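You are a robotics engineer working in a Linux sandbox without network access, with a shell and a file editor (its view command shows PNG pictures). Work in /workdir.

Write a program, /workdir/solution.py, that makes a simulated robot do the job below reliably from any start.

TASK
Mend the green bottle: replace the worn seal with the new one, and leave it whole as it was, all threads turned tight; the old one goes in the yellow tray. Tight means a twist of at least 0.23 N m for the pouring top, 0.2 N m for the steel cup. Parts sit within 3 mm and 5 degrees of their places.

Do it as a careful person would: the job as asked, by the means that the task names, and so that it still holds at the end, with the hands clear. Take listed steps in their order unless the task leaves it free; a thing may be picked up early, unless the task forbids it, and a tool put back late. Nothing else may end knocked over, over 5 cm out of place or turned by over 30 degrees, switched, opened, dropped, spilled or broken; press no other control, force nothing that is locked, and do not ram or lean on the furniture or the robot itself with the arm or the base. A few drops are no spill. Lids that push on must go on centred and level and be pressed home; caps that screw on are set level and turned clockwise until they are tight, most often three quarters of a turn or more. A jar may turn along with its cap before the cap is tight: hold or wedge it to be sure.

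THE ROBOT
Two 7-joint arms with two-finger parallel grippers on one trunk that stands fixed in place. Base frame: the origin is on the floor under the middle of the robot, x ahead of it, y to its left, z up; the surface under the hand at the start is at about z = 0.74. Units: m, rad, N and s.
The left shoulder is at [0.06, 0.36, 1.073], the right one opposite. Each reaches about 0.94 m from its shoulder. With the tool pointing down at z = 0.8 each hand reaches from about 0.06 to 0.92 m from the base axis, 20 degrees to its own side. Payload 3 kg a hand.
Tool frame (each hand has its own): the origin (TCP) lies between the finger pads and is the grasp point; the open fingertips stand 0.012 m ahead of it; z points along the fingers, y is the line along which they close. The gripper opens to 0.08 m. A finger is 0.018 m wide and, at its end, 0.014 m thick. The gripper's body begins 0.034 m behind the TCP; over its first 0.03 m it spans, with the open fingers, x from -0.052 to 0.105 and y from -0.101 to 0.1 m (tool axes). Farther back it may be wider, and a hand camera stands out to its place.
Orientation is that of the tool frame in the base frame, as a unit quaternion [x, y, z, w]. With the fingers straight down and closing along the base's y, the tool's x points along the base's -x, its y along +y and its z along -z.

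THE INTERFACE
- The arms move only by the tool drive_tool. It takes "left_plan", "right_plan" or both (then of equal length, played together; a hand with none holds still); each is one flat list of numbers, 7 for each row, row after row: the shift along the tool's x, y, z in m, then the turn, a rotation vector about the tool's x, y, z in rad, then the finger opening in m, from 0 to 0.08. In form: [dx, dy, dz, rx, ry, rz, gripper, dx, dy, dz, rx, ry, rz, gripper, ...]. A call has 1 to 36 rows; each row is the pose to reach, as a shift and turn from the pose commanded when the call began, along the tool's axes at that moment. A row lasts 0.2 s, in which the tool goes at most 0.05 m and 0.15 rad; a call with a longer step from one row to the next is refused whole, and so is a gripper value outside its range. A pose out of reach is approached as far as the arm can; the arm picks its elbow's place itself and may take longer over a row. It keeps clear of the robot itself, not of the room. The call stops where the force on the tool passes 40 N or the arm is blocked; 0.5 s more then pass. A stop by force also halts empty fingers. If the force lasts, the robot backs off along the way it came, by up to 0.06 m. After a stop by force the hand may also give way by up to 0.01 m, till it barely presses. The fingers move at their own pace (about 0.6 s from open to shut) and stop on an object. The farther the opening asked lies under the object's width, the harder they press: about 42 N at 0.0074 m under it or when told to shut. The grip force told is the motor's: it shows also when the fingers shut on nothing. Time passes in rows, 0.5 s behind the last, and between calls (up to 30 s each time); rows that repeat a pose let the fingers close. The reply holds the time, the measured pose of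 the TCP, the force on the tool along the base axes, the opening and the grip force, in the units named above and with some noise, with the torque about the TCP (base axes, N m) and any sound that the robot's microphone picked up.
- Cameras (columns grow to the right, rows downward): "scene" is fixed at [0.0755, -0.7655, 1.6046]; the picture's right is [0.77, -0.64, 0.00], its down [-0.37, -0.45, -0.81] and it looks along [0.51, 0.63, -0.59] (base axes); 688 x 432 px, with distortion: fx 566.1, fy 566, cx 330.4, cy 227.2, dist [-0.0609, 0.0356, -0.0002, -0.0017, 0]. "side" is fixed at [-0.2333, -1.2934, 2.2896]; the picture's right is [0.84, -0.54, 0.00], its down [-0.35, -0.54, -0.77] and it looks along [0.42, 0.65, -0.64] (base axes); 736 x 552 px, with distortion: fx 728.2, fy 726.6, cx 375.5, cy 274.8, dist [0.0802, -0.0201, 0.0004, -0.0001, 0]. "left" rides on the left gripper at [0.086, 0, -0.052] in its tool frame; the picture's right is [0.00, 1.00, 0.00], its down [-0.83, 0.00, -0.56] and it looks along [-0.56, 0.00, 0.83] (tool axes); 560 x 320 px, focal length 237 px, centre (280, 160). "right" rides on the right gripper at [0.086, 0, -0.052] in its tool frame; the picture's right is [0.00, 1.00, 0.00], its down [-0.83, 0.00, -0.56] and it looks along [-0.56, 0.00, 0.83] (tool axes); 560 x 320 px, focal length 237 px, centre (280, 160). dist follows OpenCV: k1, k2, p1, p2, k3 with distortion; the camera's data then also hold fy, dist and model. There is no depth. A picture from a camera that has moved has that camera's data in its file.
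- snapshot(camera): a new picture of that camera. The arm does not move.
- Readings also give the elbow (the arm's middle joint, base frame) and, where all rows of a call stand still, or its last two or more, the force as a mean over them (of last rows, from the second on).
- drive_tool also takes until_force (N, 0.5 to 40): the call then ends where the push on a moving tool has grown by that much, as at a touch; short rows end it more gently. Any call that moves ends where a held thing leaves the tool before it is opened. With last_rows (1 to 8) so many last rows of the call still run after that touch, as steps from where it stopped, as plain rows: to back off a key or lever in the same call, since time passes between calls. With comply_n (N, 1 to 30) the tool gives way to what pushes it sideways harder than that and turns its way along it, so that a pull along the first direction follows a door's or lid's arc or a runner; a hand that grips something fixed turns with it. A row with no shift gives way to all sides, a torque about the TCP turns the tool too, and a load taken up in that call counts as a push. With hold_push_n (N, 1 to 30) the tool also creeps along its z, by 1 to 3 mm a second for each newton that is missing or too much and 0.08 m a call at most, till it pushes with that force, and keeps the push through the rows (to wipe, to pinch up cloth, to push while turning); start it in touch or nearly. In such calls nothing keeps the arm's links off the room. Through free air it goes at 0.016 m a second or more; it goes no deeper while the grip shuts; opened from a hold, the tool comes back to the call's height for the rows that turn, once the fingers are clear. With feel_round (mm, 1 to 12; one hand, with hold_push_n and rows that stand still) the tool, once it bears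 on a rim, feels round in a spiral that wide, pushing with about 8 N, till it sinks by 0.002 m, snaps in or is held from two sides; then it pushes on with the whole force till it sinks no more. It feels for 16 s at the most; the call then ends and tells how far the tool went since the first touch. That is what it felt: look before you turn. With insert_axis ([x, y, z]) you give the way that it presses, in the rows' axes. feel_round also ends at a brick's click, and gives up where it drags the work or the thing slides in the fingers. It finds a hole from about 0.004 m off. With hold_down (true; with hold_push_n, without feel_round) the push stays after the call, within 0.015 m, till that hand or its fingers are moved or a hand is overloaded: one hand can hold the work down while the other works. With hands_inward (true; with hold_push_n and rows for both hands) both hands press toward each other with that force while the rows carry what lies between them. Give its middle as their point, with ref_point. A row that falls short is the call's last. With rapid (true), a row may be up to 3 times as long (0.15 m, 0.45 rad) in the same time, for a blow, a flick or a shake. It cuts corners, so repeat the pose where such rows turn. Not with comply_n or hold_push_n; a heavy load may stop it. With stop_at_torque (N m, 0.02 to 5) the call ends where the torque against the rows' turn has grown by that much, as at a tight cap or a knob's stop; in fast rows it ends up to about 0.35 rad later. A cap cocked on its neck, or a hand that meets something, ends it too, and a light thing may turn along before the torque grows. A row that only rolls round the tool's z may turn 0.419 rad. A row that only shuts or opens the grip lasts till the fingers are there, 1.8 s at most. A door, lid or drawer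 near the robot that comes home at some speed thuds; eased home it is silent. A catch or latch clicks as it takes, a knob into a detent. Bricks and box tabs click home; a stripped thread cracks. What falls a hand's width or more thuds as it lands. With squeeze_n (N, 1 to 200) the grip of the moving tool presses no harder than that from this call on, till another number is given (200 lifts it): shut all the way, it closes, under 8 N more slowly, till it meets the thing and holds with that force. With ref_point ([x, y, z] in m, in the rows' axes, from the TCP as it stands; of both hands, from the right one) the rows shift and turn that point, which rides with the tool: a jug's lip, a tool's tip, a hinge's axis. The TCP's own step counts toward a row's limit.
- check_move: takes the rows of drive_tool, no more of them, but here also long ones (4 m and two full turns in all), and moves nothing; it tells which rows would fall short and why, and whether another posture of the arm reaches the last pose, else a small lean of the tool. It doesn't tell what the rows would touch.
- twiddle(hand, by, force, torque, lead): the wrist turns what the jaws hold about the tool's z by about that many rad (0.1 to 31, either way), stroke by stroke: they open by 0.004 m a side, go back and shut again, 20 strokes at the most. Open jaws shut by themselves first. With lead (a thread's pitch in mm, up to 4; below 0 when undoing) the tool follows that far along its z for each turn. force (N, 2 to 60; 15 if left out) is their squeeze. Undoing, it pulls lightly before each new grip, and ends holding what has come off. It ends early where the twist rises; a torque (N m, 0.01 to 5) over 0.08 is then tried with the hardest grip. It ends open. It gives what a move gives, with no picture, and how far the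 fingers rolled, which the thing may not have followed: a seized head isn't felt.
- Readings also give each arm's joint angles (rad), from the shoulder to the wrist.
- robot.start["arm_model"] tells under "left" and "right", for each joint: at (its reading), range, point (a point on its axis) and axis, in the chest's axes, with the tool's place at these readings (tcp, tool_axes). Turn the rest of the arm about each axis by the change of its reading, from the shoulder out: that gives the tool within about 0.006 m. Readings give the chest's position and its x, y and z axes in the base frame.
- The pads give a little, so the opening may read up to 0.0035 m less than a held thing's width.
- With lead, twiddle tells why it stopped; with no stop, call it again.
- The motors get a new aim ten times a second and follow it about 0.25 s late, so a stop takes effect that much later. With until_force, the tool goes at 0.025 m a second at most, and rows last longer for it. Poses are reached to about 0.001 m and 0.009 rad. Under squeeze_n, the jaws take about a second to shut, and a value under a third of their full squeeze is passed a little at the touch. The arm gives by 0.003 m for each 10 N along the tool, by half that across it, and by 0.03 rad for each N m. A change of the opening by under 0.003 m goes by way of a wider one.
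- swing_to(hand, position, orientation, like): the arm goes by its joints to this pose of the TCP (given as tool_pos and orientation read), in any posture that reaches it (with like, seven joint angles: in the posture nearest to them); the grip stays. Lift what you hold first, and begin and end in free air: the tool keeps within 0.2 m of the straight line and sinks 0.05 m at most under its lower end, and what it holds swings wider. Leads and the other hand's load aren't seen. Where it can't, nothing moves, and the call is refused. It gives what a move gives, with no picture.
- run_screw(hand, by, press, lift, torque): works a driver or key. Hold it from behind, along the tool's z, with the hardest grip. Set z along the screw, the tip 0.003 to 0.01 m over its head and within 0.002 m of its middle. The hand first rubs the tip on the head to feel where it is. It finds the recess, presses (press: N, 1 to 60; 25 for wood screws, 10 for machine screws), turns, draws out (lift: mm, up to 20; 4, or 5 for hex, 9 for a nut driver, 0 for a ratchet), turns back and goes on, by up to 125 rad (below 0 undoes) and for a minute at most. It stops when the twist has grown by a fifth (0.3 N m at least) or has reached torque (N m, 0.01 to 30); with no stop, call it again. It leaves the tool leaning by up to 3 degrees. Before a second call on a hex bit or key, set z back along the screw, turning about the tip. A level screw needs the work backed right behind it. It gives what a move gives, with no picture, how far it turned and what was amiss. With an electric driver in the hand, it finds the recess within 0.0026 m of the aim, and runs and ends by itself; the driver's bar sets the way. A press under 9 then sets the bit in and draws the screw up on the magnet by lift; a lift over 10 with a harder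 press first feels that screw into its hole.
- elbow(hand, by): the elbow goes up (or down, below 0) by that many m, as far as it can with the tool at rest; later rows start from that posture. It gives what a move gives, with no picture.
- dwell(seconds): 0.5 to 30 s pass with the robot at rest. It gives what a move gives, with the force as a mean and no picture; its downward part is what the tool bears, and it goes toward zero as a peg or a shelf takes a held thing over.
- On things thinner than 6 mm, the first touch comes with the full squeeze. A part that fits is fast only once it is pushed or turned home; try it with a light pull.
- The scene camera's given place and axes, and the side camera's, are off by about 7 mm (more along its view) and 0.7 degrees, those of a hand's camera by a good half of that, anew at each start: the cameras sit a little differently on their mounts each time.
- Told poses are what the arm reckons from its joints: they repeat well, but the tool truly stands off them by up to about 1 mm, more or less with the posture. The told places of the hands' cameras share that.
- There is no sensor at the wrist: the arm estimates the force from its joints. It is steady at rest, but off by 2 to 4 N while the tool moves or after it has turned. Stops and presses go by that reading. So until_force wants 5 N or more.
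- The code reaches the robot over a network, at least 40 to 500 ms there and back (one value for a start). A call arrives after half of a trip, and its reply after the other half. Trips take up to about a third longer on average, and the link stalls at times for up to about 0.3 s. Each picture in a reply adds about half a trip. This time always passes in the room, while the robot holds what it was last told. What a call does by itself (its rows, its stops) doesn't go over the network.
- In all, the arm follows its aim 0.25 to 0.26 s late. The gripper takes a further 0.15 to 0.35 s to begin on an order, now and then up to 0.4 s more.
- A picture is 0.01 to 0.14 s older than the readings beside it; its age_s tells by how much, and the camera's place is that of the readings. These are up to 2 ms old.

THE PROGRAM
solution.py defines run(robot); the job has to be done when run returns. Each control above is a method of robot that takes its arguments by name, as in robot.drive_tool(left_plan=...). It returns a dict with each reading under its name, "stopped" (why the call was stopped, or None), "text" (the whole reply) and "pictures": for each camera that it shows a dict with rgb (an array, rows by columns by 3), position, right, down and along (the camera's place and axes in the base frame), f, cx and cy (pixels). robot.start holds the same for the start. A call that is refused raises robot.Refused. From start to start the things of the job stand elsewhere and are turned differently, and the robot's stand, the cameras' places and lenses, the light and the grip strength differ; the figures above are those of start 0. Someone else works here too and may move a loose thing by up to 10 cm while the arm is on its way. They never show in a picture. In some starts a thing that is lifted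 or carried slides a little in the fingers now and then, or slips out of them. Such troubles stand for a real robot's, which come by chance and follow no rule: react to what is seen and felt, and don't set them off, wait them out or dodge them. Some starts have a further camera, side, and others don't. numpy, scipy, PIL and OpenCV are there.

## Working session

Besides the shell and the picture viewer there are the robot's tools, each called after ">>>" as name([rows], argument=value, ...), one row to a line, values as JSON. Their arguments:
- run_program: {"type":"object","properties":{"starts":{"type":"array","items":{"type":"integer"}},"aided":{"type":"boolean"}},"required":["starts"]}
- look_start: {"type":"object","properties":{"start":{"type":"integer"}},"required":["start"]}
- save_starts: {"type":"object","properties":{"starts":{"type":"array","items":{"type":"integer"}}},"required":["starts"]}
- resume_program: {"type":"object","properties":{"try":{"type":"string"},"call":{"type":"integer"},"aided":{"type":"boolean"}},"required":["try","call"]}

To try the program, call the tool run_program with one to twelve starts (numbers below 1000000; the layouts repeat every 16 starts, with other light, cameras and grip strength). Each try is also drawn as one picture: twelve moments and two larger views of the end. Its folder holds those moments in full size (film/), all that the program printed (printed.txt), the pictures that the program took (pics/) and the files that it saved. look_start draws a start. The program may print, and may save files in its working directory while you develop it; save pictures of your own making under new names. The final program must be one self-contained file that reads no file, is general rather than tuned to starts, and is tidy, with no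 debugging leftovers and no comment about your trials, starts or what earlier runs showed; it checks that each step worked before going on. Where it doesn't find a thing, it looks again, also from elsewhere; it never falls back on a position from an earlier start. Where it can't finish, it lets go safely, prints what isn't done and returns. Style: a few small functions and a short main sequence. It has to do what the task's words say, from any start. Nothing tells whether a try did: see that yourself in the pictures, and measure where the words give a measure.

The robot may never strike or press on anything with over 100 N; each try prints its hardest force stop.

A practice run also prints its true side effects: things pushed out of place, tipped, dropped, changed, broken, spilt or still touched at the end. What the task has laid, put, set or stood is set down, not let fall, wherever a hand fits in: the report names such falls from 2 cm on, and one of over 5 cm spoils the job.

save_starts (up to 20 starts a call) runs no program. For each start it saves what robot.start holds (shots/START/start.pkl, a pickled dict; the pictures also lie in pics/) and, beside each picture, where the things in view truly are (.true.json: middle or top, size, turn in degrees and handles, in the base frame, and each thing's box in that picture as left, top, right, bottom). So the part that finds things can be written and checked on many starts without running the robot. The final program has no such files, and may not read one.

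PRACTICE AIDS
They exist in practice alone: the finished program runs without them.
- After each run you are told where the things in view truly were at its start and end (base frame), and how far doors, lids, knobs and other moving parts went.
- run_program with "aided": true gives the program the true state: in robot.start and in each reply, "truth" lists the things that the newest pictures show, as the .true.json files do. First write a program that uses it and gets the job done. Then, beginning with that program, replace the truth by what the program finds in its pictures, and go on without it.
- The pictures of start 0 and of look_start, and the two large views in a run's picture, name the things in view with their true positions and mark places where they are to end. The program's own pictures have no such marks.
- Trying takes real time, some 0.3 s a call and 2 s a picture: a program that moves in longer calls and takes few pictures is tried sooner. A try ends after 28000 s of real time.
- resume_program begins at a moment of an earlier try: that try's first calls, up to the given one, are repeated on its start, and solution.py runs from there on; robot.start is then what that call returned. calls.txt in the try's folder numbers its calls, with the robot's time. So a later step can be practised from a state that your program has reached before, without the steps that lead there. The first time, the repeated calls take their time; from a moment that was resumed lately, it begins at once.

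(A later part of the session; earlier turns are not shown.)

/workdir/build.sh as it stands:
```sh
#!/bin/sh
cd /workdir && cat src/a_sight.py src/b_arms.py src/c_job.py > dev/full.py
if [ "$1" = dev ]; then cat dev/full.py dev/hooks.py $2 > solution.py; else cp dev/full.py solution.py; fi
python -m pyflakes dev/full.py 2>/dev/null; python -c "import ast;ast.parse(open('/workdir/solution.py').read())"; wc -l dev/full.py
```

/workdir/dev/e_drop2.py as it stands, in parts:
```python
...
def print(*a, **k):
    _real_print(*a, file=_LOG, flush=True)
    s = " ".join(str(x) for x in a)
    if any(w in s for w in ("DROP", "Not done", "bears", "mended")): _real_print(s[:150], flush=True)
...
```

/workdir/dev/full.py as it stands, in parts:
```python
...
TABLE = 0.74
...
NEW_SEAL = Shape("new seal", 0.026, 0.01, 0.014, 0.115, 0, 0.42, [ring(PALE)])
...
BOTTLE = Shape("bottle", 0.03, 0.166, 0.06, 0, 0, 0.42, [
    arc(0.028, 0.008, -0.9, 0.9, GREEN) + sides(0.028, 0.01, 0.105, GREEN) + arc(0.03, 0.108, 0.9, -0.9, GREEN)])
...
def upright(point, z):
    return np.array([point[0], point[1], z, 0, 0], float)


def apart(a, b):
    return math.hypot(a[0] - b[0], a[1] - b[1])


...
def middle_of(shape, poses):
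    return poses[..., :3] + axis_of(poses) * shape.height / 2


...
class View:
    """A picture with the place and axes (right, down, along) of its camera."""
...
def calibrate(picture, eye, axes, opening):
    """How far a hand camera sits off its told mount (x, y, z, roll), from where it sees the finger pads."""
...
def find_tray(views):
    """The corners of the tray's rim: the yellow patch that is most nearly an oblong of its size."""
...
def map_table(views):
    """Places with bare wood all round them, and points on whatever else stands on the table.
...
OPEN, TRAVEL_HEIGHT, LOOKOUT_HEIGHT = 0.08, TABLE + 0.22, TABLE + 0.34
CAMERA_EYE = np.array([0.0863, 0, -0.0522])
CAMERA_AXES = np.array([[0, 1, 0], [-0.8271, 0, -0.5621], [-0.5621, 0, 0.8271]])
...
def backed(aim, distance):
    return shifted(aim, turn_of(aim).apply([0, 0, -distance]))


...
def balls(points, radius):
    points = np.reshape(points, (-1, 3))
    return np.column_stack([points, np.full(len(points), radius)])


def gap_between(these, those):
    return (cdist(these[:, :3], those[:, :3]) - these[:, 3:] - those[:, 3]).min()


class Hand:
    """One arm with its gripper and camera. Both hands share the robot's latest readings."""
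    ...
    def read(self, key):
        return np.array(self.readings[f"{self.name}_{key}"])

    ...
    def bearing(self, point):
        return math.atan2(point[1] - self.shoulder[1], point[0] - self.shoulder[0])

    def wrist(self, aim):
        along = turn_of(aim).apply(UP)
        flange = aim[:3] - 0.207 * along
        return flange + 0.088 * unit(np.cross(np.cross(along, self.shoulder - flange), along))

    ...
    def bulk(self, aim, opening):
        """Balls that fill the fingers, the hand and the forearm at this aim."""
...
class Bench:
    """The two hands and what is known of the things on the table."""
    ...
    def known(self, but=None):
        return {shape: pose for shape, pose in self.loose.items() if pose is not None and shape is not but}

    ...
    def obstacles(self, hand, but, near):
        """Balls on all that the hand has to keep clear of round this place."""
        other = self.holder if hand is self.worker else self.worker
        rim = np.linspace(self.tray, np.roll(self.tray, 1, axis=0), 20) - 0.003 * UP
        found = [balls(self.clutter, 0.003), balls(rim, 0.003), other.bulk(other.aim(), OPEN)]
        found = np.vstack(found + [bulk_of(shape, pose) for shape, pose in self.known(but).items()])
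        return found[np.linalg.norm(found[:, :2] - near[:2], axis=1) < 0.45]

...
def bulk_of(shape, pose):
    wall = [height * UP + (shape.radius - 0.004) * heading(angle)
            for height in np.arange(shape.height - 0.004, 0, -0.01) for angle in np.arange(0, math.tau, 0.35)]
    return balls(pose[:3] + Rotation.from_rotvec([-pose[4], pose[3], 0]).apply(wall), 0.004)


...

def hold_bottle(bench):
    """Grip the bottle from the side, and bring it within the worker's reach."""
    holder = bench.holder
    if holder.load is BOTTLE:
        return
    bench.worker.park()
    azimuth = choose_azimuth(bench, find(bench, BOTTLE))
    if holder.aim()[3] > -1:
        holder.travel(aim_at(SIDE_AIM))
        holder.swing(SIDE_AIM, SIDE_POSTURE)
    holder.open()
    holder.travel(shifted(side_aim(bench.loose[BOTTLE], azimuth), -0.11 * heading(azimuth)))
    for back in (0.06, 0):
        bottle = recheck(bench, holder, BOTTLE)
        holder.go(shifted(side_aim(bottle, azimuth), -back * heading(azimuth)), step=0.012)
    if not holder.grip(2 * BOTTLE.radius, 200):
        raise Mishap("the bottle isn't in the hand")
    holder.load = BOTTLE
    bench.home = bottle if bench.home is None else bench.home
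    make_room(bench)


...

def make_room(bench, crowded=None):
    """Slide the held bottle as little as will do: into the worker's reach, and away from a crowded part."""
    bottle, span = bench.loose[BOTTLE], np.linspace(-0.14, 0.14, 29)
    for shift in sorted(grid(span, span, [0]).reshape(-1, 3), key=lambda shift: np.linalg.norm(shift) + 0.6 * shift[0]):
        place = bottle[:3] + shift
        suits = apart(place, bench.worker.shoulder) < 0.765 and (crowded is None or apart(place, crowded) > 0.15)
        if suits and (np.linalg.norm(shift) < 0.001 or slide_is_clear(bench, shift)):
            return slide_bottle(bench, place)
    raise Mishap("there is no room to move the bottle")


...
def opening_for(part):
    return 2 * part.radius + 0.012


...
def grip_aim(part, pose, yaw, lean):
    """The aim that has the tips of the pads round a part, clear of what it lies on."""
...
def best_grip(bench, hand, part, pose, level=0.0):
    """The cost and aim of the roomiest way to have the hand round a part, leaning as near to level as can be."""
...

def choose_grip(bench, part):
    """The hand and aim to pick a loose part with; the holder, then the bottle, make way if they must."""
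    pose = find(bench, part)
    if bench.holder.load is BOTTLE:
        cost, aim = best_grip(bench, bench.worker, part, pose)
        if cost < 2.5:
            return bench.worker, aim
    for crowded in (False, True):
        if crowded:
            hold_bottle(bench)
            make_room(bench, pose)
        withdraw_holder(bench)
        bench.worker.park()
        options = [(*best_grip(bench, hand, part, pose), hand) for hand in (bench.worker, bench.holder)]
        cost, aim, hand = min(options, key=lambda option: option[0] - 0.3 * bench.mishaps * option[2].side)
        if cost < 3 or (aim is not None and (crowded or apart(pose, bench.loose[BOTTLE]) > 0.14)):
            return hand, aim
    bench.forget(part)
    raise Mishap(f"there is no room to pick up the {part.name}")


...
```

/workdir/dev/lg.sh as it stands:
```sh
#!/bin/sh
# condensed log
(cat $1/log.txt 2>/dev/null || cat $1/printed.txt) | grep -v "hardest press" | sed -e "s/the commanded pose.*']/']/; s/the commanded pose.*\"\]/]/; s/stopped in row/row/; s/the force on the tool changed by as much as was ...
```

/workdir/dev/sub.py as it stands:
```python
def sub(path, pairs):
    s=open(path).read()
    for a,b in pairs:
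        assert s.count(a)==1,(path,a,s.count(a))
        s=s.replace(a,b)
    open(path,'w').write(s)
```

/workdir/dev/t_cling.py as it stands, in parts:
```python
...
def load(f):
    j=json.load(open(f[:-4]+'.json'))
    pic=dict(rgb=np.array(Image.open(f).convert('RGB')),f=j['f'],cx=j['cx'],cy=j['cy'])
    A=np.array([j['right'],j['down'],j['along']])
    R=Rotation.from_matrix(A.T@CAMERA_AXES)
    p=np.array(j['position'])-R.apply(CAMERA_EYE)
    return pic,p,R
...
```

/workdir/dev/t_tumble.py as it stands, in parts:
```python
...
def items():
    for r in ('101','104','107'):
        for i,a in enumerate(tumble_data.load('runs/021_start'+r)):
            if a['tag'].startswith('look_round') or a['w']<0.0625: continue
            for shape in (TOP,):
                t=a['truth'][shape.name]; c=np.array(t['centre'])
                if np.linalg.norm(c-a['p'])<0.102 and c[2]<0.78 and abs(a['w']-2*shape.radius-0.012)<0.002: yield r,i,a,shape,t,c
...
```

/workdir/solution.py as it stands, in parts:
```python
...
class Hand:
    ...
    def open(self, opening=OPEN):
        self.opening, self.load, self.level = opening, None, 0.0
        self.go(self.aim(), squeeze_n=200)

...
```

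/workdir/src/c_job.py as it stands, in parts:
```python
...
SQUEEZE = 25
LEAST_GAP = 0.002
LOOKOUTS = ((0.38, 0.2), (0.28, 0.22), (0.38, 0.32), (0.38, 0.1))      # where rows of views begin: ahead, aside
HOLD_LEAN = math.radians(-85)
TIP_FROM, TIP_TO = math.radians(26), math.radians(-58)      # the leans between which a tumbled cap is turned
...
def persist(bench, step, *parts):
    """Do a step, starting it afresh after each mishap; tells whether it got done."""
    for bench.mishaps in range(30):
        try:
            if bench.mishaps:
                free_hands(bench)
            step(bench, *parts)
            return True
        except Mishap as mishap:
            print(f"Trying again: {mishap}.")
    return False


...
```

```bash
cd /workdir && mkdir -p dev/src_043 && cp src/*.py dev/src_043/ && cp solution.py dev/solution_043.py && ls runs/043_start153/pics | grep png | head -30 | tr '\n' ' '; sed -n 1,60p runs/043_start153/calls.txt | tr '\n' ';'; python - <<'E'
import glob
from PIL import Image, ImageDraw
d='runs/043_start153'
fs=[f for f in sorted(glob.glob(d+'/pics/*.png')) if 'left' in f or 'right' in f][2:18]
W,H=420,240
sheet=Image.new('RGB',(4*W,4*H))
for i,f in enumerate(fs):
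    im=Image.open(f).convert('RGB').resize((W,H))
    ImageDraw.Draw(im).text((3,3),f.split('/')[-1],fill=(255,0,0))
    sheet.paste(im,((i%4)*W,(i//4)*H))
sheet.save('dev/sheet_153.png')
E
```

```text
000_left.png 000_right.png 000_scene.png 000_side.png 006_left.png 009_left.png 013_left.png 019_right.png 023_right.png 026_right.png 036_right.png 039_right.png 055_right.png 059_right.png 081_left.png 085_left.png 088_left.png 095_right.png 098_right.png 1002_right.png 1008_left.png 1011_left.png 1015_left.png 1020_right.png 1023_right.png 1026_right.png 102_right.png 1036_left.png 1039_left.png 1042_left.png 1 2.6 s drive_tool;2 3.4 s drive_tool;3 5.5 s drive_tool;4 6.6 s dwell;5 6.7 s snapshot;6 8.4 s drive_tool;7 9.7 s dwell;8 9.8 s snapshot;9 11.9 s drive_tool;10 13.0 s dwell;11 13.1 s snapshot;12 16.1 s drive_tool;13 17.9 s drive_tool;14 20.4 s drive_tool;15 21.5 s dwell;16 21.6 s snapshot;17 23.4 s drive_tool;18 24.5 s dwell;19 24.6 s snapshot;20 26.6 s drive_tool;21 27.8 s dwell;22 27.9 s snapshot;23 30.8 s drive_tool;24 37.4 s drive_tool;25 38.7 s drive_tool;26 40.1 s drive_tool;27 44.5 s drive_tool;28 45.6 s dwell;29 45.7 s snapshot;30 47.2 s drive_tool;31 48.3 s dwell;32 48.5 s snapshot;33 49.7 s drive_tool;34 50.5 s drive_tool;35 51.8 s drive_tool;36 54.2 s drive_tool;37 57.8 s drive_tool;38 59.0 s drive_tool;39 60.4 s drive_tool;40 62.5 s drive_tool;41 65.3 s swing_to;42 66.3 s drive_tool;43 68.9 s drive_tool;44 70.1 s dwell;45 70.2 s snapshot;46 72.0 s drive_tool;47 73.2 s dwell;48 73.3 s snapshot;49 75.2 s drive_tool;50 77.1 s drive_tool;51 78.3 s drive_tool;52 80.0 s drive_tool;53 81.4 s drive_tool;54 83.6 s drive_tool;55 86.1 s swing_to;56 88.3 s drive_tool;57 89.5 s drive_tool;58 90.4 s drive_tool;59 91.2 s drive_tool;60 92.0 s drive_tool;
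```

View /workdir/dev/sheet_153.png

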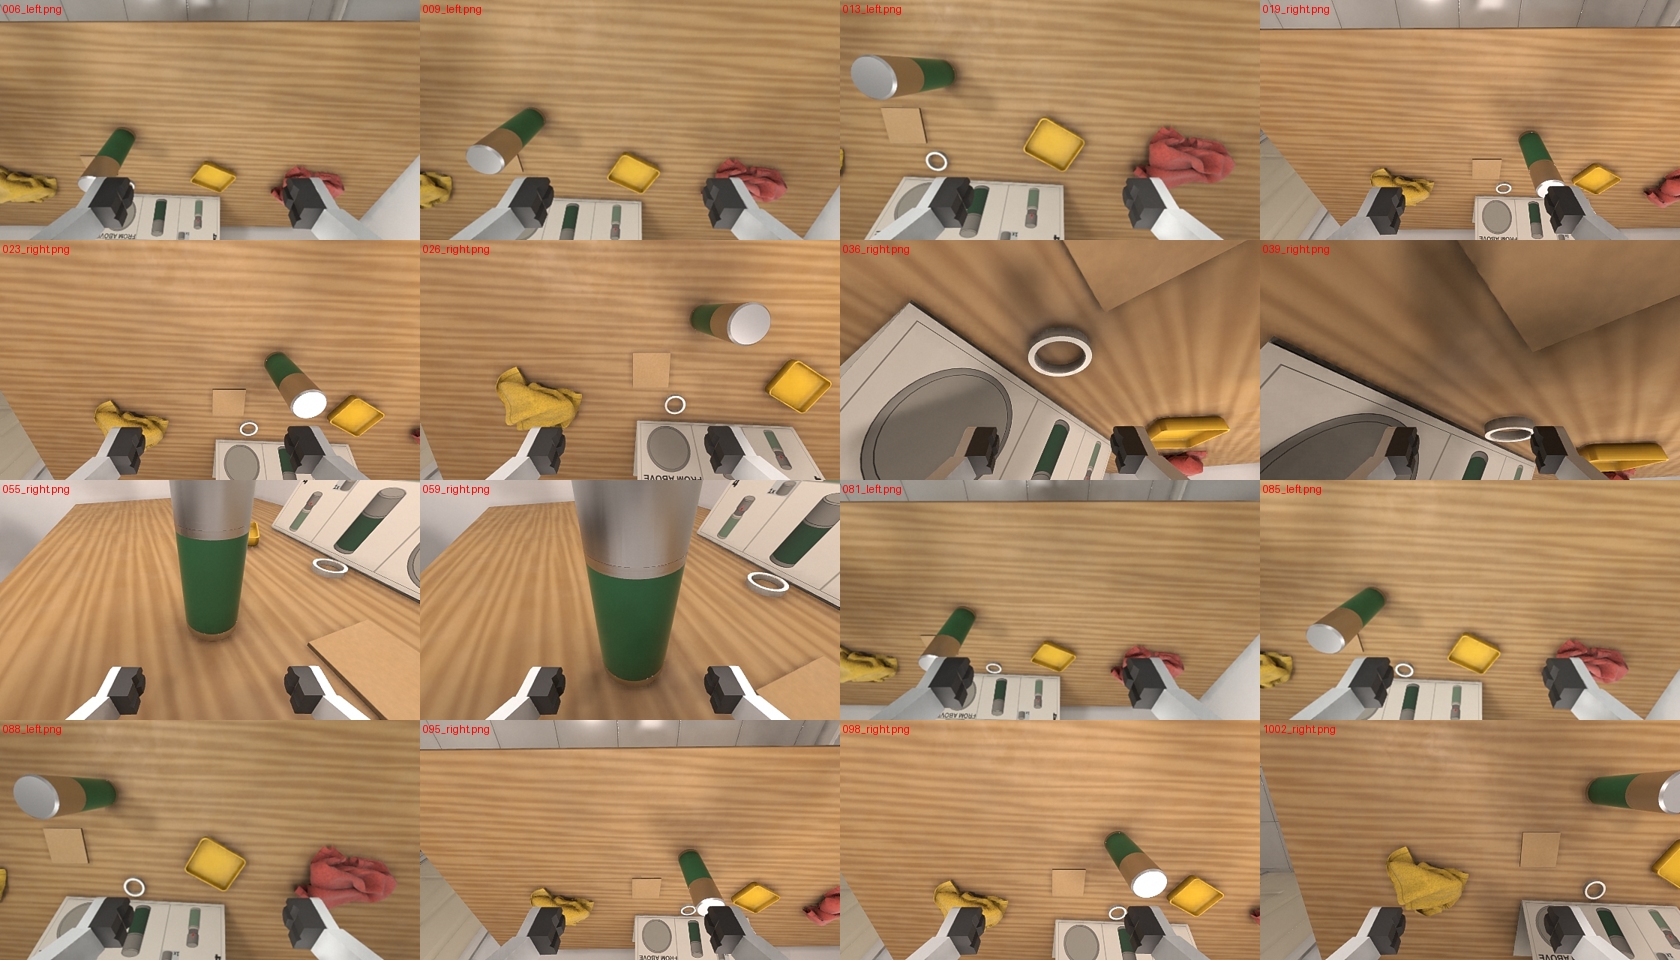

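```bash
cd /workdir && cat > dev/t_153.py <<'E'
exec(open('/workdir/dev/t_cling.py').read().split("def one")[0])
d='/workdir/runs/043_start153'
def views_of(nums):
    views=[]
    for name in ('left','right'):
        shots=[load(f'{d}/pics/{n}_{name}.png') for n in nums[name]]
        err=np.median([calibrate(s[0],CAMERA_EYE,CAMERA_AXES,OPEN) for s in shots],axis=0)
        eye=CAMERA_EYE+err[:3]; axes=Rotation.from_rotvec(err[3]*CAMERA_AXES[2]).apply(CAMERA_AXES)
        views+=[View(pic,p+R.apply(eye),R.apply(axes)) for pic,p,R in shots]
    return views
class R: pass
robot=R(); q=[0,1,0,0]
robot.start={'left_tool_pos':[0.42,0.5,1.08],'left_orientation':q,'right_tool_pos':[0.42,-0.5,1.08],'right_orientation':q,'right_joint angles':[0]*7}
for tag,nums,seal in (('first',dict(left=['006','009','013'],right=['019','023','026']),(0.829,-0.088)),('second',dict(left=['081','085','088'],right=['095','098','102']),(0.846,0.002))):
    views=views_of(nums)
    b=Bench(robot); b.loose={BOTTLE:upright((0.613,-0.037),TABLE),NEW_SEAL:upright(seal,TABLE)}
    b.tray=find_tray(views); b.room,clutter=map_table(views)
    for place,radius in [(middle_of(*t),0.045) for t in b.known().items()]+[(b.tray.mean(0),0.09)]:
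        clutter=clutter[np.linalg.norm(clutter[:,:2]-place[:2],axis=1)>radius]
    b.clutter=clutter
    pose=upright((0.846,0.002),TABLE); b.loose[NEW_SEAL]=pose
    near=clutter[(abs(clutter[:,1]-0.0)<0.031)&(clutter[:,0]>0.78)]
    print(tag,'near edge by height',[(round(z,3),round(near[abs(near[:,2]-z)<1e-3][:,0].min(),2)) for z in np.unique(near[:,2])[:8]])
    for hand in (b.worker,b.holder):
        obs=b.obstacles(hand,NEW_SEAL,pose); res=[]
        for swing in np.radians(np.arange(-100,191,15)):
            yaw=hand.bearing(pose)-hand.side*swing
            for lean in np.radians([0,10,-10,18,-18,24,-24,30,-30,38,-38,45,-45,52,-52]):
                aim=grip_aim(NEW_SEAL,pose,yaw,lean); aims=[aim,backed(aim,0.035),backed(aim,0.07)]
                reach=max(np.linalg.norm(hand.wrist(a)-hand.shoulder) for a in aims)
                bulks=np.array([hand.bulk(a,0.064) for a in aims]); body=bulks[:,6:]
                res.append((gap_between(np.vstack(bulks),obs),gap_between(np.vstack(bulks[:,:6]),obs),reach,(body[...,2]-body[...,3]).min()-TABLE,math.degrees(yaw),math.degrees(lean)))
        res=np.array(res); ok=res[(res[:,2]<0.73)&(res[:,3]>0)]
        print(hand.name,'gap, finger gap, reach, table, yaw, lean'); print(ok[np.argsort(-ok[:,0])][:8].round(3))
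E
python -c "
import numpy as np; np.set_printoptions(suppress=True, linewidth=150); exec(open('dev/t_153.py').read())"
```

```text
first near edge by height [(np.float64(0.745), np.float64(0.9)), (np.float64(0.76), np.float64(0.91)), (np.float64(0.775), np.float64(0.92)), (np.float64(0.79), np.float64(0.93)), (np.float64(0.805), np.float64(0.94)), (np.float64(0.82), np.float64(0.95)), (np.float64(0.835), np.float64(0.96)), (np.float64(0.85), np.float64(0.97))]
left gap, finger gap, reach, table, yaw, lean
[[  -0.001    0.015    0.722    0.009  -44.488   24.   ]
 [  -0.003    0.009    0.73     0.009  -59.488   24.   ]
 [  -0.015    0.025    0.693    0.003 -194.488  -52.   ]
 [  -0.02     0.017    0.719    0.043 -209.488  -24.   ]
 [  -0.02     0.017    0.719    0.009  -29.488   24.   ]
 [  -0.027    0.017    0.708    0.037 -209.488  -30.   ]
 [  -0.03     0.034    0.694    0.002 -179.488  -52.   ]
 [  -0.03     0.017    0.698    0.029 -209.488  -38.   ]]
right gap, finger gap, reach, table, yaw, lean
[[ -0.021   0.015   0.724   0.009  44.729  24.   ]
 [ -0.034   0.019   0.72    0.043 209.729 -24.   ]
 [ -0.034   0.019   0.72    0.009  29.729  24.   ]
 [ -0.039   0.032   0.726   0.043 179.729 -24.   ]
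 [ -0.039   0.032   0.726   0.009  -0.271  24.   ]
 [ -0.04    0.032   0.716   0.037 179.729 -30.   ]
 [ -0.041   0.025   0.721   0.043 194.729 -24.   ]
 [ -0.041   0.025   0.721   0.009  14.729  24.   ]]
second near edge by height [(np.float64(0.745), np.float64(0.89)), (np.float64(0.76), np.float64(0.9)), (np.float64(0.775), np.float64(0.9)), (np.float64(0.79), np.float64(0.9)), (np.float64(0.805), np.float64(0.91)), (np.float64(0.82), np.float64(0.92)), (np.float64(0.835), np.float64(0.93)), (np.float64(0.85), np.float64(0.94))]
left gap, finger gap, reach, table, yaw, lean
[[   0.       0.009    0.73     0.009  -59.488   24.   ]
 [  -0.001    0.015    0.722    0.009  -44.488   24.   ]
 [  -0.015    0.025    0.693    0.003 -194.488  -52.   ]
 [  -0.02     0.017    0.719    0.043 -209.488  -24.   ]
 [  -0.02     0.017    0.719    0.009  -29.488   24.   ]
 [  -0.027    0.017    0.708    0.037 -209.488  -30.   ]
 [  -0.03     0.034    0.694    0.002 -179.488  -52.   ]
 [  -0.03     0.017    0.698    0.029 -209.488  -38.   ]]
right gap, finger gap, reach, table, yaw, lean
[[ -0.021   0.011   0.724   0.009  44.729  24.   ]
 [ -0.034   0.019   0.72    0.043 209.729 -24.   ]
 [ -0.034   0.019   0.72    0.009  29.729  24.   ]
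 [ -0.039   0.032   0.726   0.043 179.729 -24.   ]
 [ -0.039   0.032   0.726   0.009  -0.271  24.   ]
 [ -0.04    0.032   0.716   0.037 179.729 -30.   ]
 [ -0.041   0.025   0.721   0.043 194.729 -24.   ]
 [ -0.041   0.025   0.721   0.009  14.729  24.   ]]
```

```bash
cd /workdir && sed -e 's/obs=b.obstacles(hand,NEW_SEAL,pose)/b.loose[BOTTLE]=None; obs=b.obstacles(hand,NEW_SEAL,pose)/' -e 's/res\[:,2\]<0.73/res[:,2]<0.712/' dev/t_153.py > dev/t_153b.py && python -c "
import numpy as np; np.set_printoptions(suppress=True, linewidth=150); exec(open('dev/t_153b.py').read())" | grep -v "near edge"
```

```text
left gap, finger gap, reach, table, yaw, lean
[[   0.034    0.034    0.694    0.002 -179.488  -52.   ]
 [   0.033    0.033    0.698    0.021 -179.488  -45.   ]
 [   0.033    0.033    0.704    0.029 -179.488  -38.   ]
 [   0.026    0.026    0.704    0.012 -164.488  -52.   ]
 [   0.025    0.025    0.709    0.021 -164.488  -45.   ]
 [   0.025    0.025    0.693    0.003 -194.488  -52.   ]
 [   0.024    0.024    0.694    0.021 -194.488  -45.   ]
 [   0.024    0.024    0.699    0.029 -194.488  -38.   ]]
right gap, finger gap, reach, table, yaw, lean
[[  0.033   0.033   0.696   0.002 179.729 -52.   ]
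 [  0.033   0.033   0.699   0.021 179.729 -45.   ]
 [  0.032   0.032   0.705   0.029 179.729 -38.   ]
 [  0.026   0.026   0.695   0.003 194.729 -52.   ]
 [  0.025   0.025   0.696   0.021 194.729 -45.   ]
 [  0.025   0.025   0.7     0.029 194.729 -38.   ]
 [  0.025   0.025   0.71    0.037 194.729 -30.   ]
 [  0.024   0.024   0.706   0.012 164.729 -52.   ]]
left gap, finger gap, reach, table, yaw, lean
[[   0.034    0.034    0.694    0.002 -179.488  -52.   ]
 [   0.033    0.033    0.698    0.021 -179.488  -45.   ]
 [   0.027    0.033    0.704    0.029 -179.488  -38.   ]
 [   0.026    0.026    0.704    0.012 -164.488  -52.   ]
 [   0.025    0.025    0.709    0.021 -164.488  -45.   ]
 [   0.025    0.025    0.693    0.003 -194.488  -52.   ]
 [   0.024    0.024    0.694    0.021 -194.488  -45.   ]
 [   0.024    0.024    0.699    0.029 -194.488  -38.   ]]
right gap, finger gap, reach, table, yaw, lean
[[  0.033   0.033   0.696   0.002 179.729 -52.   ]
 [  0.033   0.033   0.699   0.021 179.729 -45.   ]
 [  0.028   0.032   0.705   0.029 179.729 -38.   ]
 [  0.026   0.026   0.695   0.003 194.729 -52.   ]
 [  0.025   0.025   0.696   0.021 194.729 -45.   ]
 [  0.025   0.025   0.7     0.029 194.729 -38.   ]
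 [  0.024   0.024   0.706   0.012 164.729 -52.   ]
 [  0.024   0.024   0.71    0.021 164.729 -45.   ]]
```

```bash
cd /workdir && python - <<'E'
exec(open('/workdir/dev/sub.py').read())
sub('src/c_job.py',[
('''def make_room(bench, crowded=None):
    """Slide the held bottle as little as will do: into the worker's reach, and away from a crowded part."""
''','''def make_room(bench, wanted=None):
    """Slide the held bottle as little as will do: into the worker's reach, and out of room that is wanted."""
'''),
('''        place = bottle[:3] + shift
        suits = apart(place, bench.worker.shoulder) < 0.765 and (crowded is None or apart(place, crowded) > 0.15)
''','''        place = upright(bottle[:3] + shift, TABLE)
        suits = apart(place, bench.worker.shoulder) < 0.765
        suits = suits and (wanted is None or gap_between(bulk_of(BOTTLE, place), wanted) > 0.02)
'''),
('''def choose_grip(bench, part):
''','''def easiest_grip(bench, part, pose):
    """The cost, aim and hand of the best grip on a part; after mishaps the worker is preferred."""
    options = [(*best_grip(bench, hand, part, pose), hand) for hand in (bench.worker, bench.holder)]
    return min(options, key=lambda option: option[0] - 0.3 * bench.mishaps * option[2].side)


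def room_for(bench, part, pose):
    """Balls on the room round a part that the bottle crowds, else on the arm that could get it but for the bottle."""
    bottle, bench.loose[BOTTLE] = bench.loose[BOTTLE], None
    _, aim, hand = easiest_grip(bench, part, pose)
    bench.loose[BOTTLE] = bottle
    if aim is None or apart(pose, bottle) < 0.14:
        return balls(pose[:3], 0.1)
    return np.vstack([hand.bulk(backed(aim, back), opening_for(part)) for back in (0, 0.035, 0.07)])


def choose_grip(bench, part):
'''),
('''            hold_bottle(bench)
            make_room(bench, pose)
''','''            wanted = room_for(bench, part, pose)
            hold_bottle(bench)
            make_room(bench, wanted)
'''),
('''        options = [(*best_grip(bench, hand, part, pose), hand) for hand in (bench.worker, bench.holder)]
        cost, aim, hand = min(options, key=lambda option: option[0] - 0.3 * bench.mishaps * option[2].side)
''','''        cost, aim, hand = easiest_grip(bench, part, pose)
''')])
E
cat > dev/cap2.py <<'E'

_call3 = Hand.call
def call(self, control, **a):
    if self.readings["time_s"] > 800: raise RuntimeError("dev time cap")
    return _call3(self, control, **a)
Hand.call = call
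E
./build.sh dev "dev/quiet.py dev/cap2.py"; awk 'length>120' dev/full.py; grep -n "def slide_bottle" -A6 src/c_job.py
```

```text
1164 dev/full.py
177:def slide_bottle(bench, place):
178-    holder, shift = bench.holder, at(place - bench.loose[BOTTLE][:len(place)], 0)
179-    if np.linalg.norm(shift) > 0.003:
180-        start, bench.loose[BOTTLE] = holder.aim(), upright(place, TABLE)
181-        holder.go(shifted(start, 0.002 * UP), shifted(start, shift + 0.002 * UP), shifted(start, shift), step=0.008)
182-
183-
```

>>> resume_program(try="043_start153", call=36, aided=true)

```text
start 153: the program ran to its end; ended at 610 s after 355 calls; force stops 0; side effects: none; picture: runs/044_start153/film.png
truly, at the start (base frame, m): vacuum bottle middle [0.613, -0.037, 0.808], turned -108.0 degrees; new seal middle [0.829, -0.088, 0.745], turned -86.0 degrees; steel cup middle [0.613, -0.037, 0.881], turned -108.0 degrees; scrap tray top [0.779, 0.209, 0.744], turned -121.0 degrees; seal card middle [0.736, -0.151, 0.743], turned -90.0 degrees; yellow tray middle [0.779, 0.209, 0.751], turned -121.0 degrees; yellow baby t-shirt middle [0.823, -0.43, 0.763], its own corners (two of the hem, then the upper outer ends) [[0.879, -0.478, 0.775], [0.727, -0.48, 0.742], [0.809, -0.334, 0.741], [0.898, -0.461, 0.767]], the middle of its top edge [0.889, -0.475, 0.742], 25% lying open
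truly, at the end (base frame, m): vacuum bottle middle [0.611, -0.038, 0.808], turned -108.0 degrees; new seal middle [0.612, -0.038, 0.86], turned -179.0 degrees; steel cup middle [0.611, -0.038, 0.881], turned -44.0 degrees; worn seal middle [0.778, 0.21, 0.749], turned -73.0 degrees; scrap tray top [0.779, 0.209, 0.744], turned -121.0 degrees; seal card middle [0.736, -0.151, 0.743], turned -90.0 degrees; leaflet middle [0.984, 0.02, 0.873], turned -93.0 degrees; yellow tray middle [0.779, 0.209, 0.751], turned -121.0 degrees; yellow baby t-shirt middle [0.823, -0.43, 0.763], its own corners (two of the hem, then the upper outer ends) [[0.879, -0.478, 0.775], [0.727, -0.48, 0.742], [0.809, -0.334, 0.741], [0.898, -0.461, 0.767]], the middle of its top edge [0.889, -0.475, 0.742], 25% lying open
 396.7       >> left ['the left tool went since the first touch: [-0.0004, 0.0001, -0.0189]', 'stopped in row 2 (left hand): it sank and bears again, 
The pouring top bears a twist of 0.54 N m.
The steel cup bears a twist of 0.51 N m.
The bottle is mended.
```

```bash
cd /workdir && ./build.sh; uptime; ps aux --sort=-%cpu | head -5 | cut -c1-160; dev/lg.sh runs/044_start153 | grep -v "screw \|nip \|spot " | head -70; ls -l --time-style=full-iso runs/044_start153 runs/043_start15[2-9]/printed.txt runs/043_start16*/printed.txt | cut -c24-
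```

```text
1164 dev/full.py
 04:24:34 up 22:23,  0 users,  load average: 0.00, 0.00, 0.05
USER       PID %CPU %MEM    VSZ   RSS TTY      STAT START   TIME COMMAND
root     10560  0.6  0.0      0     0 ?        I    Dec23   1:45 [kdamond.0]
root         1  0.4  0.3  66348 14120 ?        S<Ll Dec23   5:37 /process_api --firecracker-init --addr 0.0.0.0:2024 --max-ws-buffer-size 32768 --block-local-co
root     12611  0.0  0.0      0     0 ?        I    02:48   0:00 [kworker/0:1-cgroup_pidlist_destroy]
 54.2 STEP survey [] cpu 1
 87.4 find_tray [0.7768 0.2116] true [0.779, 0.209, 0.744]
 87.4 STEP lay_aside ['new seal'] cpu 7
 95.2 best_grip left new seal [0.85 0.005] cost inf lean,yaw None
 95.2 best_grip right new seal [0.85 0.005] cost inf lean,yaw None
 95.2 best_grip left new seal [0.85 0.005] cost 2.36 lean,yaw [-38.0, -179.0]
 95.2 best_grip right new seal [0.85 0.005] cost 2.36 lean,yaw [-38.0, 180.0]
 96.8 choose_azimuth 68 (bearing 30)
 106.3 measure bottle [ 0.6117 -0.0366 0.74 ] like 0.71 err [-1.3 0.4 0.5] tilt 0.0/0
 109.3 measure bottle [ 0.6112 -0.036 0.74 ] like 0.59 err [-1.8 1. 0.5] tilt 0.0/0
 113.4 grip right 0.06 True w 0.0594 f 31.1
 113.4 slide_bottle [ 0.6112 -0.036 ]
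 119.4 ** moved steel cup [0.612, -0.037, 0.881] -> [0.471, 0.063, 0.881] tilt 0
 119.4 ++ in hand bottle [-58.8 0.6 6.7] tilt 0 at [0.4708 0.0618 0.7997]
 119.4 slide_bottle [0.4712 0.064 ]
 131.7 best_grip left new seal [0.85 0.005] cost inf lean,yaw None
 131.7 best_grip right new seal [0.85 0.005] cost 2.43 lean,yaw [-38.0, 180.0]
 141.4 measure new seal [0.8453 0.0021 0.7423] like 0.78 err [-0.7 0.1 2.3] tilt 3.5/0
 144.0 measure new seal [0.8455 0.0025 0.7402] like 0.77 err [-0.5 0.5 0.2] tilt 2.2/0
 149.0 grip right 0.052 True w 0.0507 f 25.3
 150.2 ++ in hand new seal [-10.4 -0. 15.1] tilt 0 at [0.8209 0.002 0.7893]
 150.2 best_grip right new seal [0.44 0.24] cost 0.41 lean,yaw [-38.0, 138.0]
 155.8 see_load new seal hang 19.4 tilt 2.8 err [-0.2 0.5 -0.9] tilt 2.8/0
 160.6 >> right ['row 8 (right hand): FORCE'] F [ 0.1 -0.2 0.2] p [0.4399 0.2398 0.7584]
 160.6 lower new seal off [-0.1 -0.1 -1. ] F [ 0.1 -0.2 0.2] true [0.44 0.24 0.74] tilt 0 to bottle [-32. 177.]
 164.4 measure new seal [0.4185 0.2764 0.7796] like 0.14 err [-21.5 36.4 39.6] tilt 10.1/0
 166.0 measure new seal [0.4392 0.2397 0.7416] like 0.80 err [-0.8 -0.3 1.6] tilt 6.4/0
 166.0 STEP lay_aside ['steel cup'] cpu 11
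 167.8 choose_azimuth 84 (bearing 46)
 181.8 measure bottle [0.4704 0.063 0.74 ] like 0.71 err [-1.6 0. 0.5] tilt 0.0/0
 185.0 measure bottle [0.4699 0.0629 0.74 ] like 0.58 err [-2.1 -0.1 0.5] tilt 0.0/0
 188.9 grip right 0.06 True w 0.0587 f 31.3
 188.9 slide_bottle [0.4699 0.0629]
 194.5 measure steel cup [0.4703 0.0638 0.8559] like 0.52 err [0.3 0.8 0.4] tilt 0.0/0
 246.1 ** moved steel cup [0.47, 0.064, 0.887] -> [0.47, 0.064, 0.927] tilt 0
 246.1 best_grip left steel cup [0.55 0.23] cost 0.21 lean,yaw [0.0, -50.0]
 248.8 ++ in hand steel cup [-0.3 -0.1 33.5] tilt 0 at [0.5509 0.2303 0.805 ]
 249.9 see_load steel cup hang 33.8 tilt 0.5 err [-0. 0.9 0.5] tilt 0.5/0
 254.1 >> left ['row 8 (left hand): FORCE'] F [0.4 0.5 0.8] p [0.5498 0.2295 0.7741]
 254.1 lower steel cup off [ 0.1 -0.5 0.3] F [0.4 0.5 0.8] true [0.55 0.229 0.7405] tilt 0 to bottle [ 80. 166.]
 257.9 measure steel cup [0.5359 0.2355 0.8022] like 0.11 err [-14.1 6.5 62.7] tilt 15.6/0
 259.4 measure steel cup [0.5499 0.2294 0.7401] like 0.81 err [-0.1 0.4 0.6] tilt 0.1/0
 259.4 STEP lay_aside ['pouring top'] cpu 13
 265.1 measure pouring top [0.4702 0.0635 0.8648] like 0.79 err [ 0.2 0.5 -0.2] tilt 0.0/0
 316.2 ** moved pouring top [0.47, 0.064, 0.886] -> [0.47, 0.064, 0.927] tilt 0
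 316.2 best_grip left pouring top [0.44 0.35] cost 0.18 lean,yaw [0.0, -52.0]
 319.2 ++ in hand pouring top [ 0.3 -0. 19.7] tilt 0 at [0.4382 0.3497 0.7897]
 320.4 see_load pouring top hang 19.5 tilt 0.2 err [ 0.3 0.2 -0.3] tilt 0.2/0
 324.9 >> left ['row 8 (left hand): FORCE'] F [-0.4 1.5 0.9] p [0.4407 0.3504 0.7593]
 324.9 lower pouring top off [ 0.8 0.2 -0.2] F [-0.4 1.5 0.9] true [0.441 0.35 0.74 ] tilt 0 to bottle [-29. 287.]
 328.6 measure pouring top [0.4222 0.3371 0.803 ] like 0.17 err [-18.8 -12.9 63. ] tilt 5.4/0
 330.4 measure pouring top [0.4411 0.3501 0.7396] like 0.87 err [ 0.1 0.1 -0.4] tilt 0.6/0
 330.4 STEP discard ['worn seal'] cpu 15
 336.4 measure neck [0.4701 0.0634 0.855 ] like 0.99 err [ 0.1 0.4 -0.5] tilt 0.0/0
 346.9 ** moved worn seal [0.469, 0.063, 0.861] -> [0.469, 0.063, 0.901] tilt 0
 346.9 best_grip left worn seal [0.7768 0.2116] cost 0.75 lean,yaw [0.0, -62.0]
 350.1 ++ in hand worn seal [-0.4 -0.2 17.2] tilt 0 at [0.7769 0.2114 0.9602]
 351.2 find_tray [0.7788 0.2103] true [0.779, 0.209, 0.744]
 351.2 best_grip left worn seal [0.7788 0.2103] cost 0.79 lean,yaw [0.0, -62.0]
 354.8 see_load worn seal hang 17.5 tilt 0.3 err [ 0.3 -0.1 0. ] tilt 0.3/0
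 359.3 >> left ['row 8 (left hand): FORCE'] F [ 0.4 -0.1 0.9] p [0.7791 0.211 0.7617]
 359.3 lower worn seal off [0.4 0.2 0.2] F [ 0.4 -0.1 0.9] true [0.779 0.21 0.744] tilt 0 to bottle [309. 147.]
 363.0 measure worn seal [0.7854 0.2254 0.8157] like 0.15 err [ 7.4 15.4 71.7] tilt 11.3/0
 364.6 measure worn seal [0.7785 0.2101 0.7435] like 0.83 err [ 0.5 0.1 -0.5] tilt 0.9/0
 364.6 STEP put_on ['new seal'] cpu 17
 370.4 measure neck [0.4702 0.0631 0.855 ] like 0.93 err [ 0.2 0.1 -0.5] tilt 0.0/0
 370.4 best_grip left new seal [0.4392 0.2397] cost 0.35 lean,yaw [0.0, -38.0]
 376.4 measure new seal [0.4409 0.2393 0.7389] like 0.88 err [ 0.9 -0.7 -1.1] tilt 1.8/0
 379.0 measure new seal [0.4401 0.2397 0.7402] like 0.90 err [ 0.1 -0.3 0.2] tilt 0.8/0
 384.0 grip left 0.052 True w 0.0512 f 23.9
t  106 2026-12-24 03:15:56.443849074 +0000 runs/043_start152/printed.txt
t 1726 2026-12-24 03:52:06.723751610 +0000 runs/043_start153/printed.txt
t  166 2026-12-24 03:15:11.987851071 +0000 runs/043_start154/printed.txt
t  251 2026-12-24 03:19:45.883838770 +0000 runs/043_start155/printed.txt
t  500 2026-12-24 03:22:39.211830987 +0000 runs/043_start156/printed.txt
t  252 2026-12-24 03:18:48.355841354 +0000 runs/043_start157/printed.txt
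t  254 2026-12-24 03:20:33.435836635 +0000 runs/043_start158/printed.txt
t  106 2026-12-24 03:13:35.527855403 +0000 runs/043_start159/printed.txt
t  106 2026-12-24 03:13:40.983855158 +0000 runs/043_start160/printed.txt
t  165 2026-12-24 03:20:54.519835688 +0000 runs/043_start161/printed.txt
t  106 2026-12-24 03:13:28.607855714 +0000 runs/043_start162/printed.txt
t  106 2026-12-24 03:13:38.399855274 +0000 runs/043_start163/printed.txt



t    8444 1970-01-01 00:00:00.000000000 +0000 calls.txt
t    4096 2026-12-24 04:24:12.587665121 +0000 film
t 1549371 1970-01-01 00:00:00.000000000 +0000 film.png
t   14945 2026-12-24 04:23:22.943667351 +0000 log.txt
t   38531 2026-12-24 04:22:56.399065768 +0000 meta.json
t    4096 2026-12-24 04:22:56.385076590 +0000 pics
t     257 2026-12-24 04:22:56.687668530 +0000 printed.txt
t   60216 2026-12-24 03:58:14.110654779 +0000 solution.py
```

```bash
cd /workdir && python - <<'E'
exec(open('/workdir/dev/sub.py').read())
sub('src/c_job.py',[
('''            print(f"Trying again: {mishap}.")
    return False
''','''            print(f"Mishap: {mishap}.")
        if bench.mishaps >= 2 and bench.worker.readings["time_s"] > PATIENCE:
            break
    return False
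'''),
('''LEAST_GAP = 0.002
''','''LEAST_GAP = 0.002
PATIENCE = 1400                         # s; after that a step gets only three tries
''')])
E
./build.sh && cp solution.py dev/solution_045.py && diff dev/solution_043.py solution.py
```

```text
1167 dev/full.py
512a513
> PATIENCE = 1400                         # s; after that a step gets only three tries
695,696c696,697
< def make_room(bench, crowded=None):
<     """Slide the held bottle as little as will do: into the worker's reach, and away from a crowded part."""
---
> def make_room(bench, wanted=None):
>     """Slide the held bottle as little as will do: into the worker's reach, and out of room that is wanted."""
699,700c700,702
<         place = bottle[:3] + shift
<         suits = apart(place, bench.worker.shoulder) < 0.765 and (crowded is None or apart(place, crowded) > 0.15)
---
>         place = upright(bottle[:3] + shift, TABLE)
>         suits = apart(place, bench.worker.shoulder) < 0.765
>         suits = suits and (wanted is None or gap_between(bulk_of(BOTTLE, place), wanted) > 0.02)
778a781,796
> def easiest_grip(bench, part, pose):
>     """The cost, aim and hand of the best grip on a part; after mishaps the worker is preferred."""
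>     options = [(*best_grip(bench, hand, part, pose), hand) for hand in (bench.worker, bench.holder)]
>     return min(options, key=lambda option: option[0] - 0.3 * bench.mishaps * option[2].side)
> 
> 
> def room_for(bench, part, pose):
>     """Balls on the room round a part that the bottle crowds, else on the arm that could get it but for the bottle."""
>     bottle, bench.loose[BOTTLE] = bench.loose[BOTTLE], None
>     _, aim, hand = easiest_grip(bench, part, pose)
>     bench.loose[BOTTLE] = bottle
>     if aim is None or apart(pose, bottle) < 0.14:
>         return balls(pose[:3], 0.1)
>     return np.vstack([hand.bulk(backed(aim, back), opening_for(part)) for back in (0, 0.035, 0.07)])
> 
> 
787a806
>             wanted = room_for(bench, part, pose)
789c808
<             make_room(bench, pose)
---
>             make_room(bench, wanted)
792,793c811
<         options = [(*best_grip(bench, hand, part, pose), hand) for hand in (bench.worker, bench.holder)]
<         cost, aim, hand = min(options, key=lambda option: option[0] - 0.3 * bench.mishaps * option[2].side)
---
>         cost, aim, hand = easiest_grip(bench, part, pose)
1122c1140,1142
<             print(f"Trying again: {mishap}.")
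---
>             print(f"Mishap: {mishap}.")
>         if bench.mishaps >= 2 and bench.worker.readings["time_s"] > PATIENCE:
>             break
```

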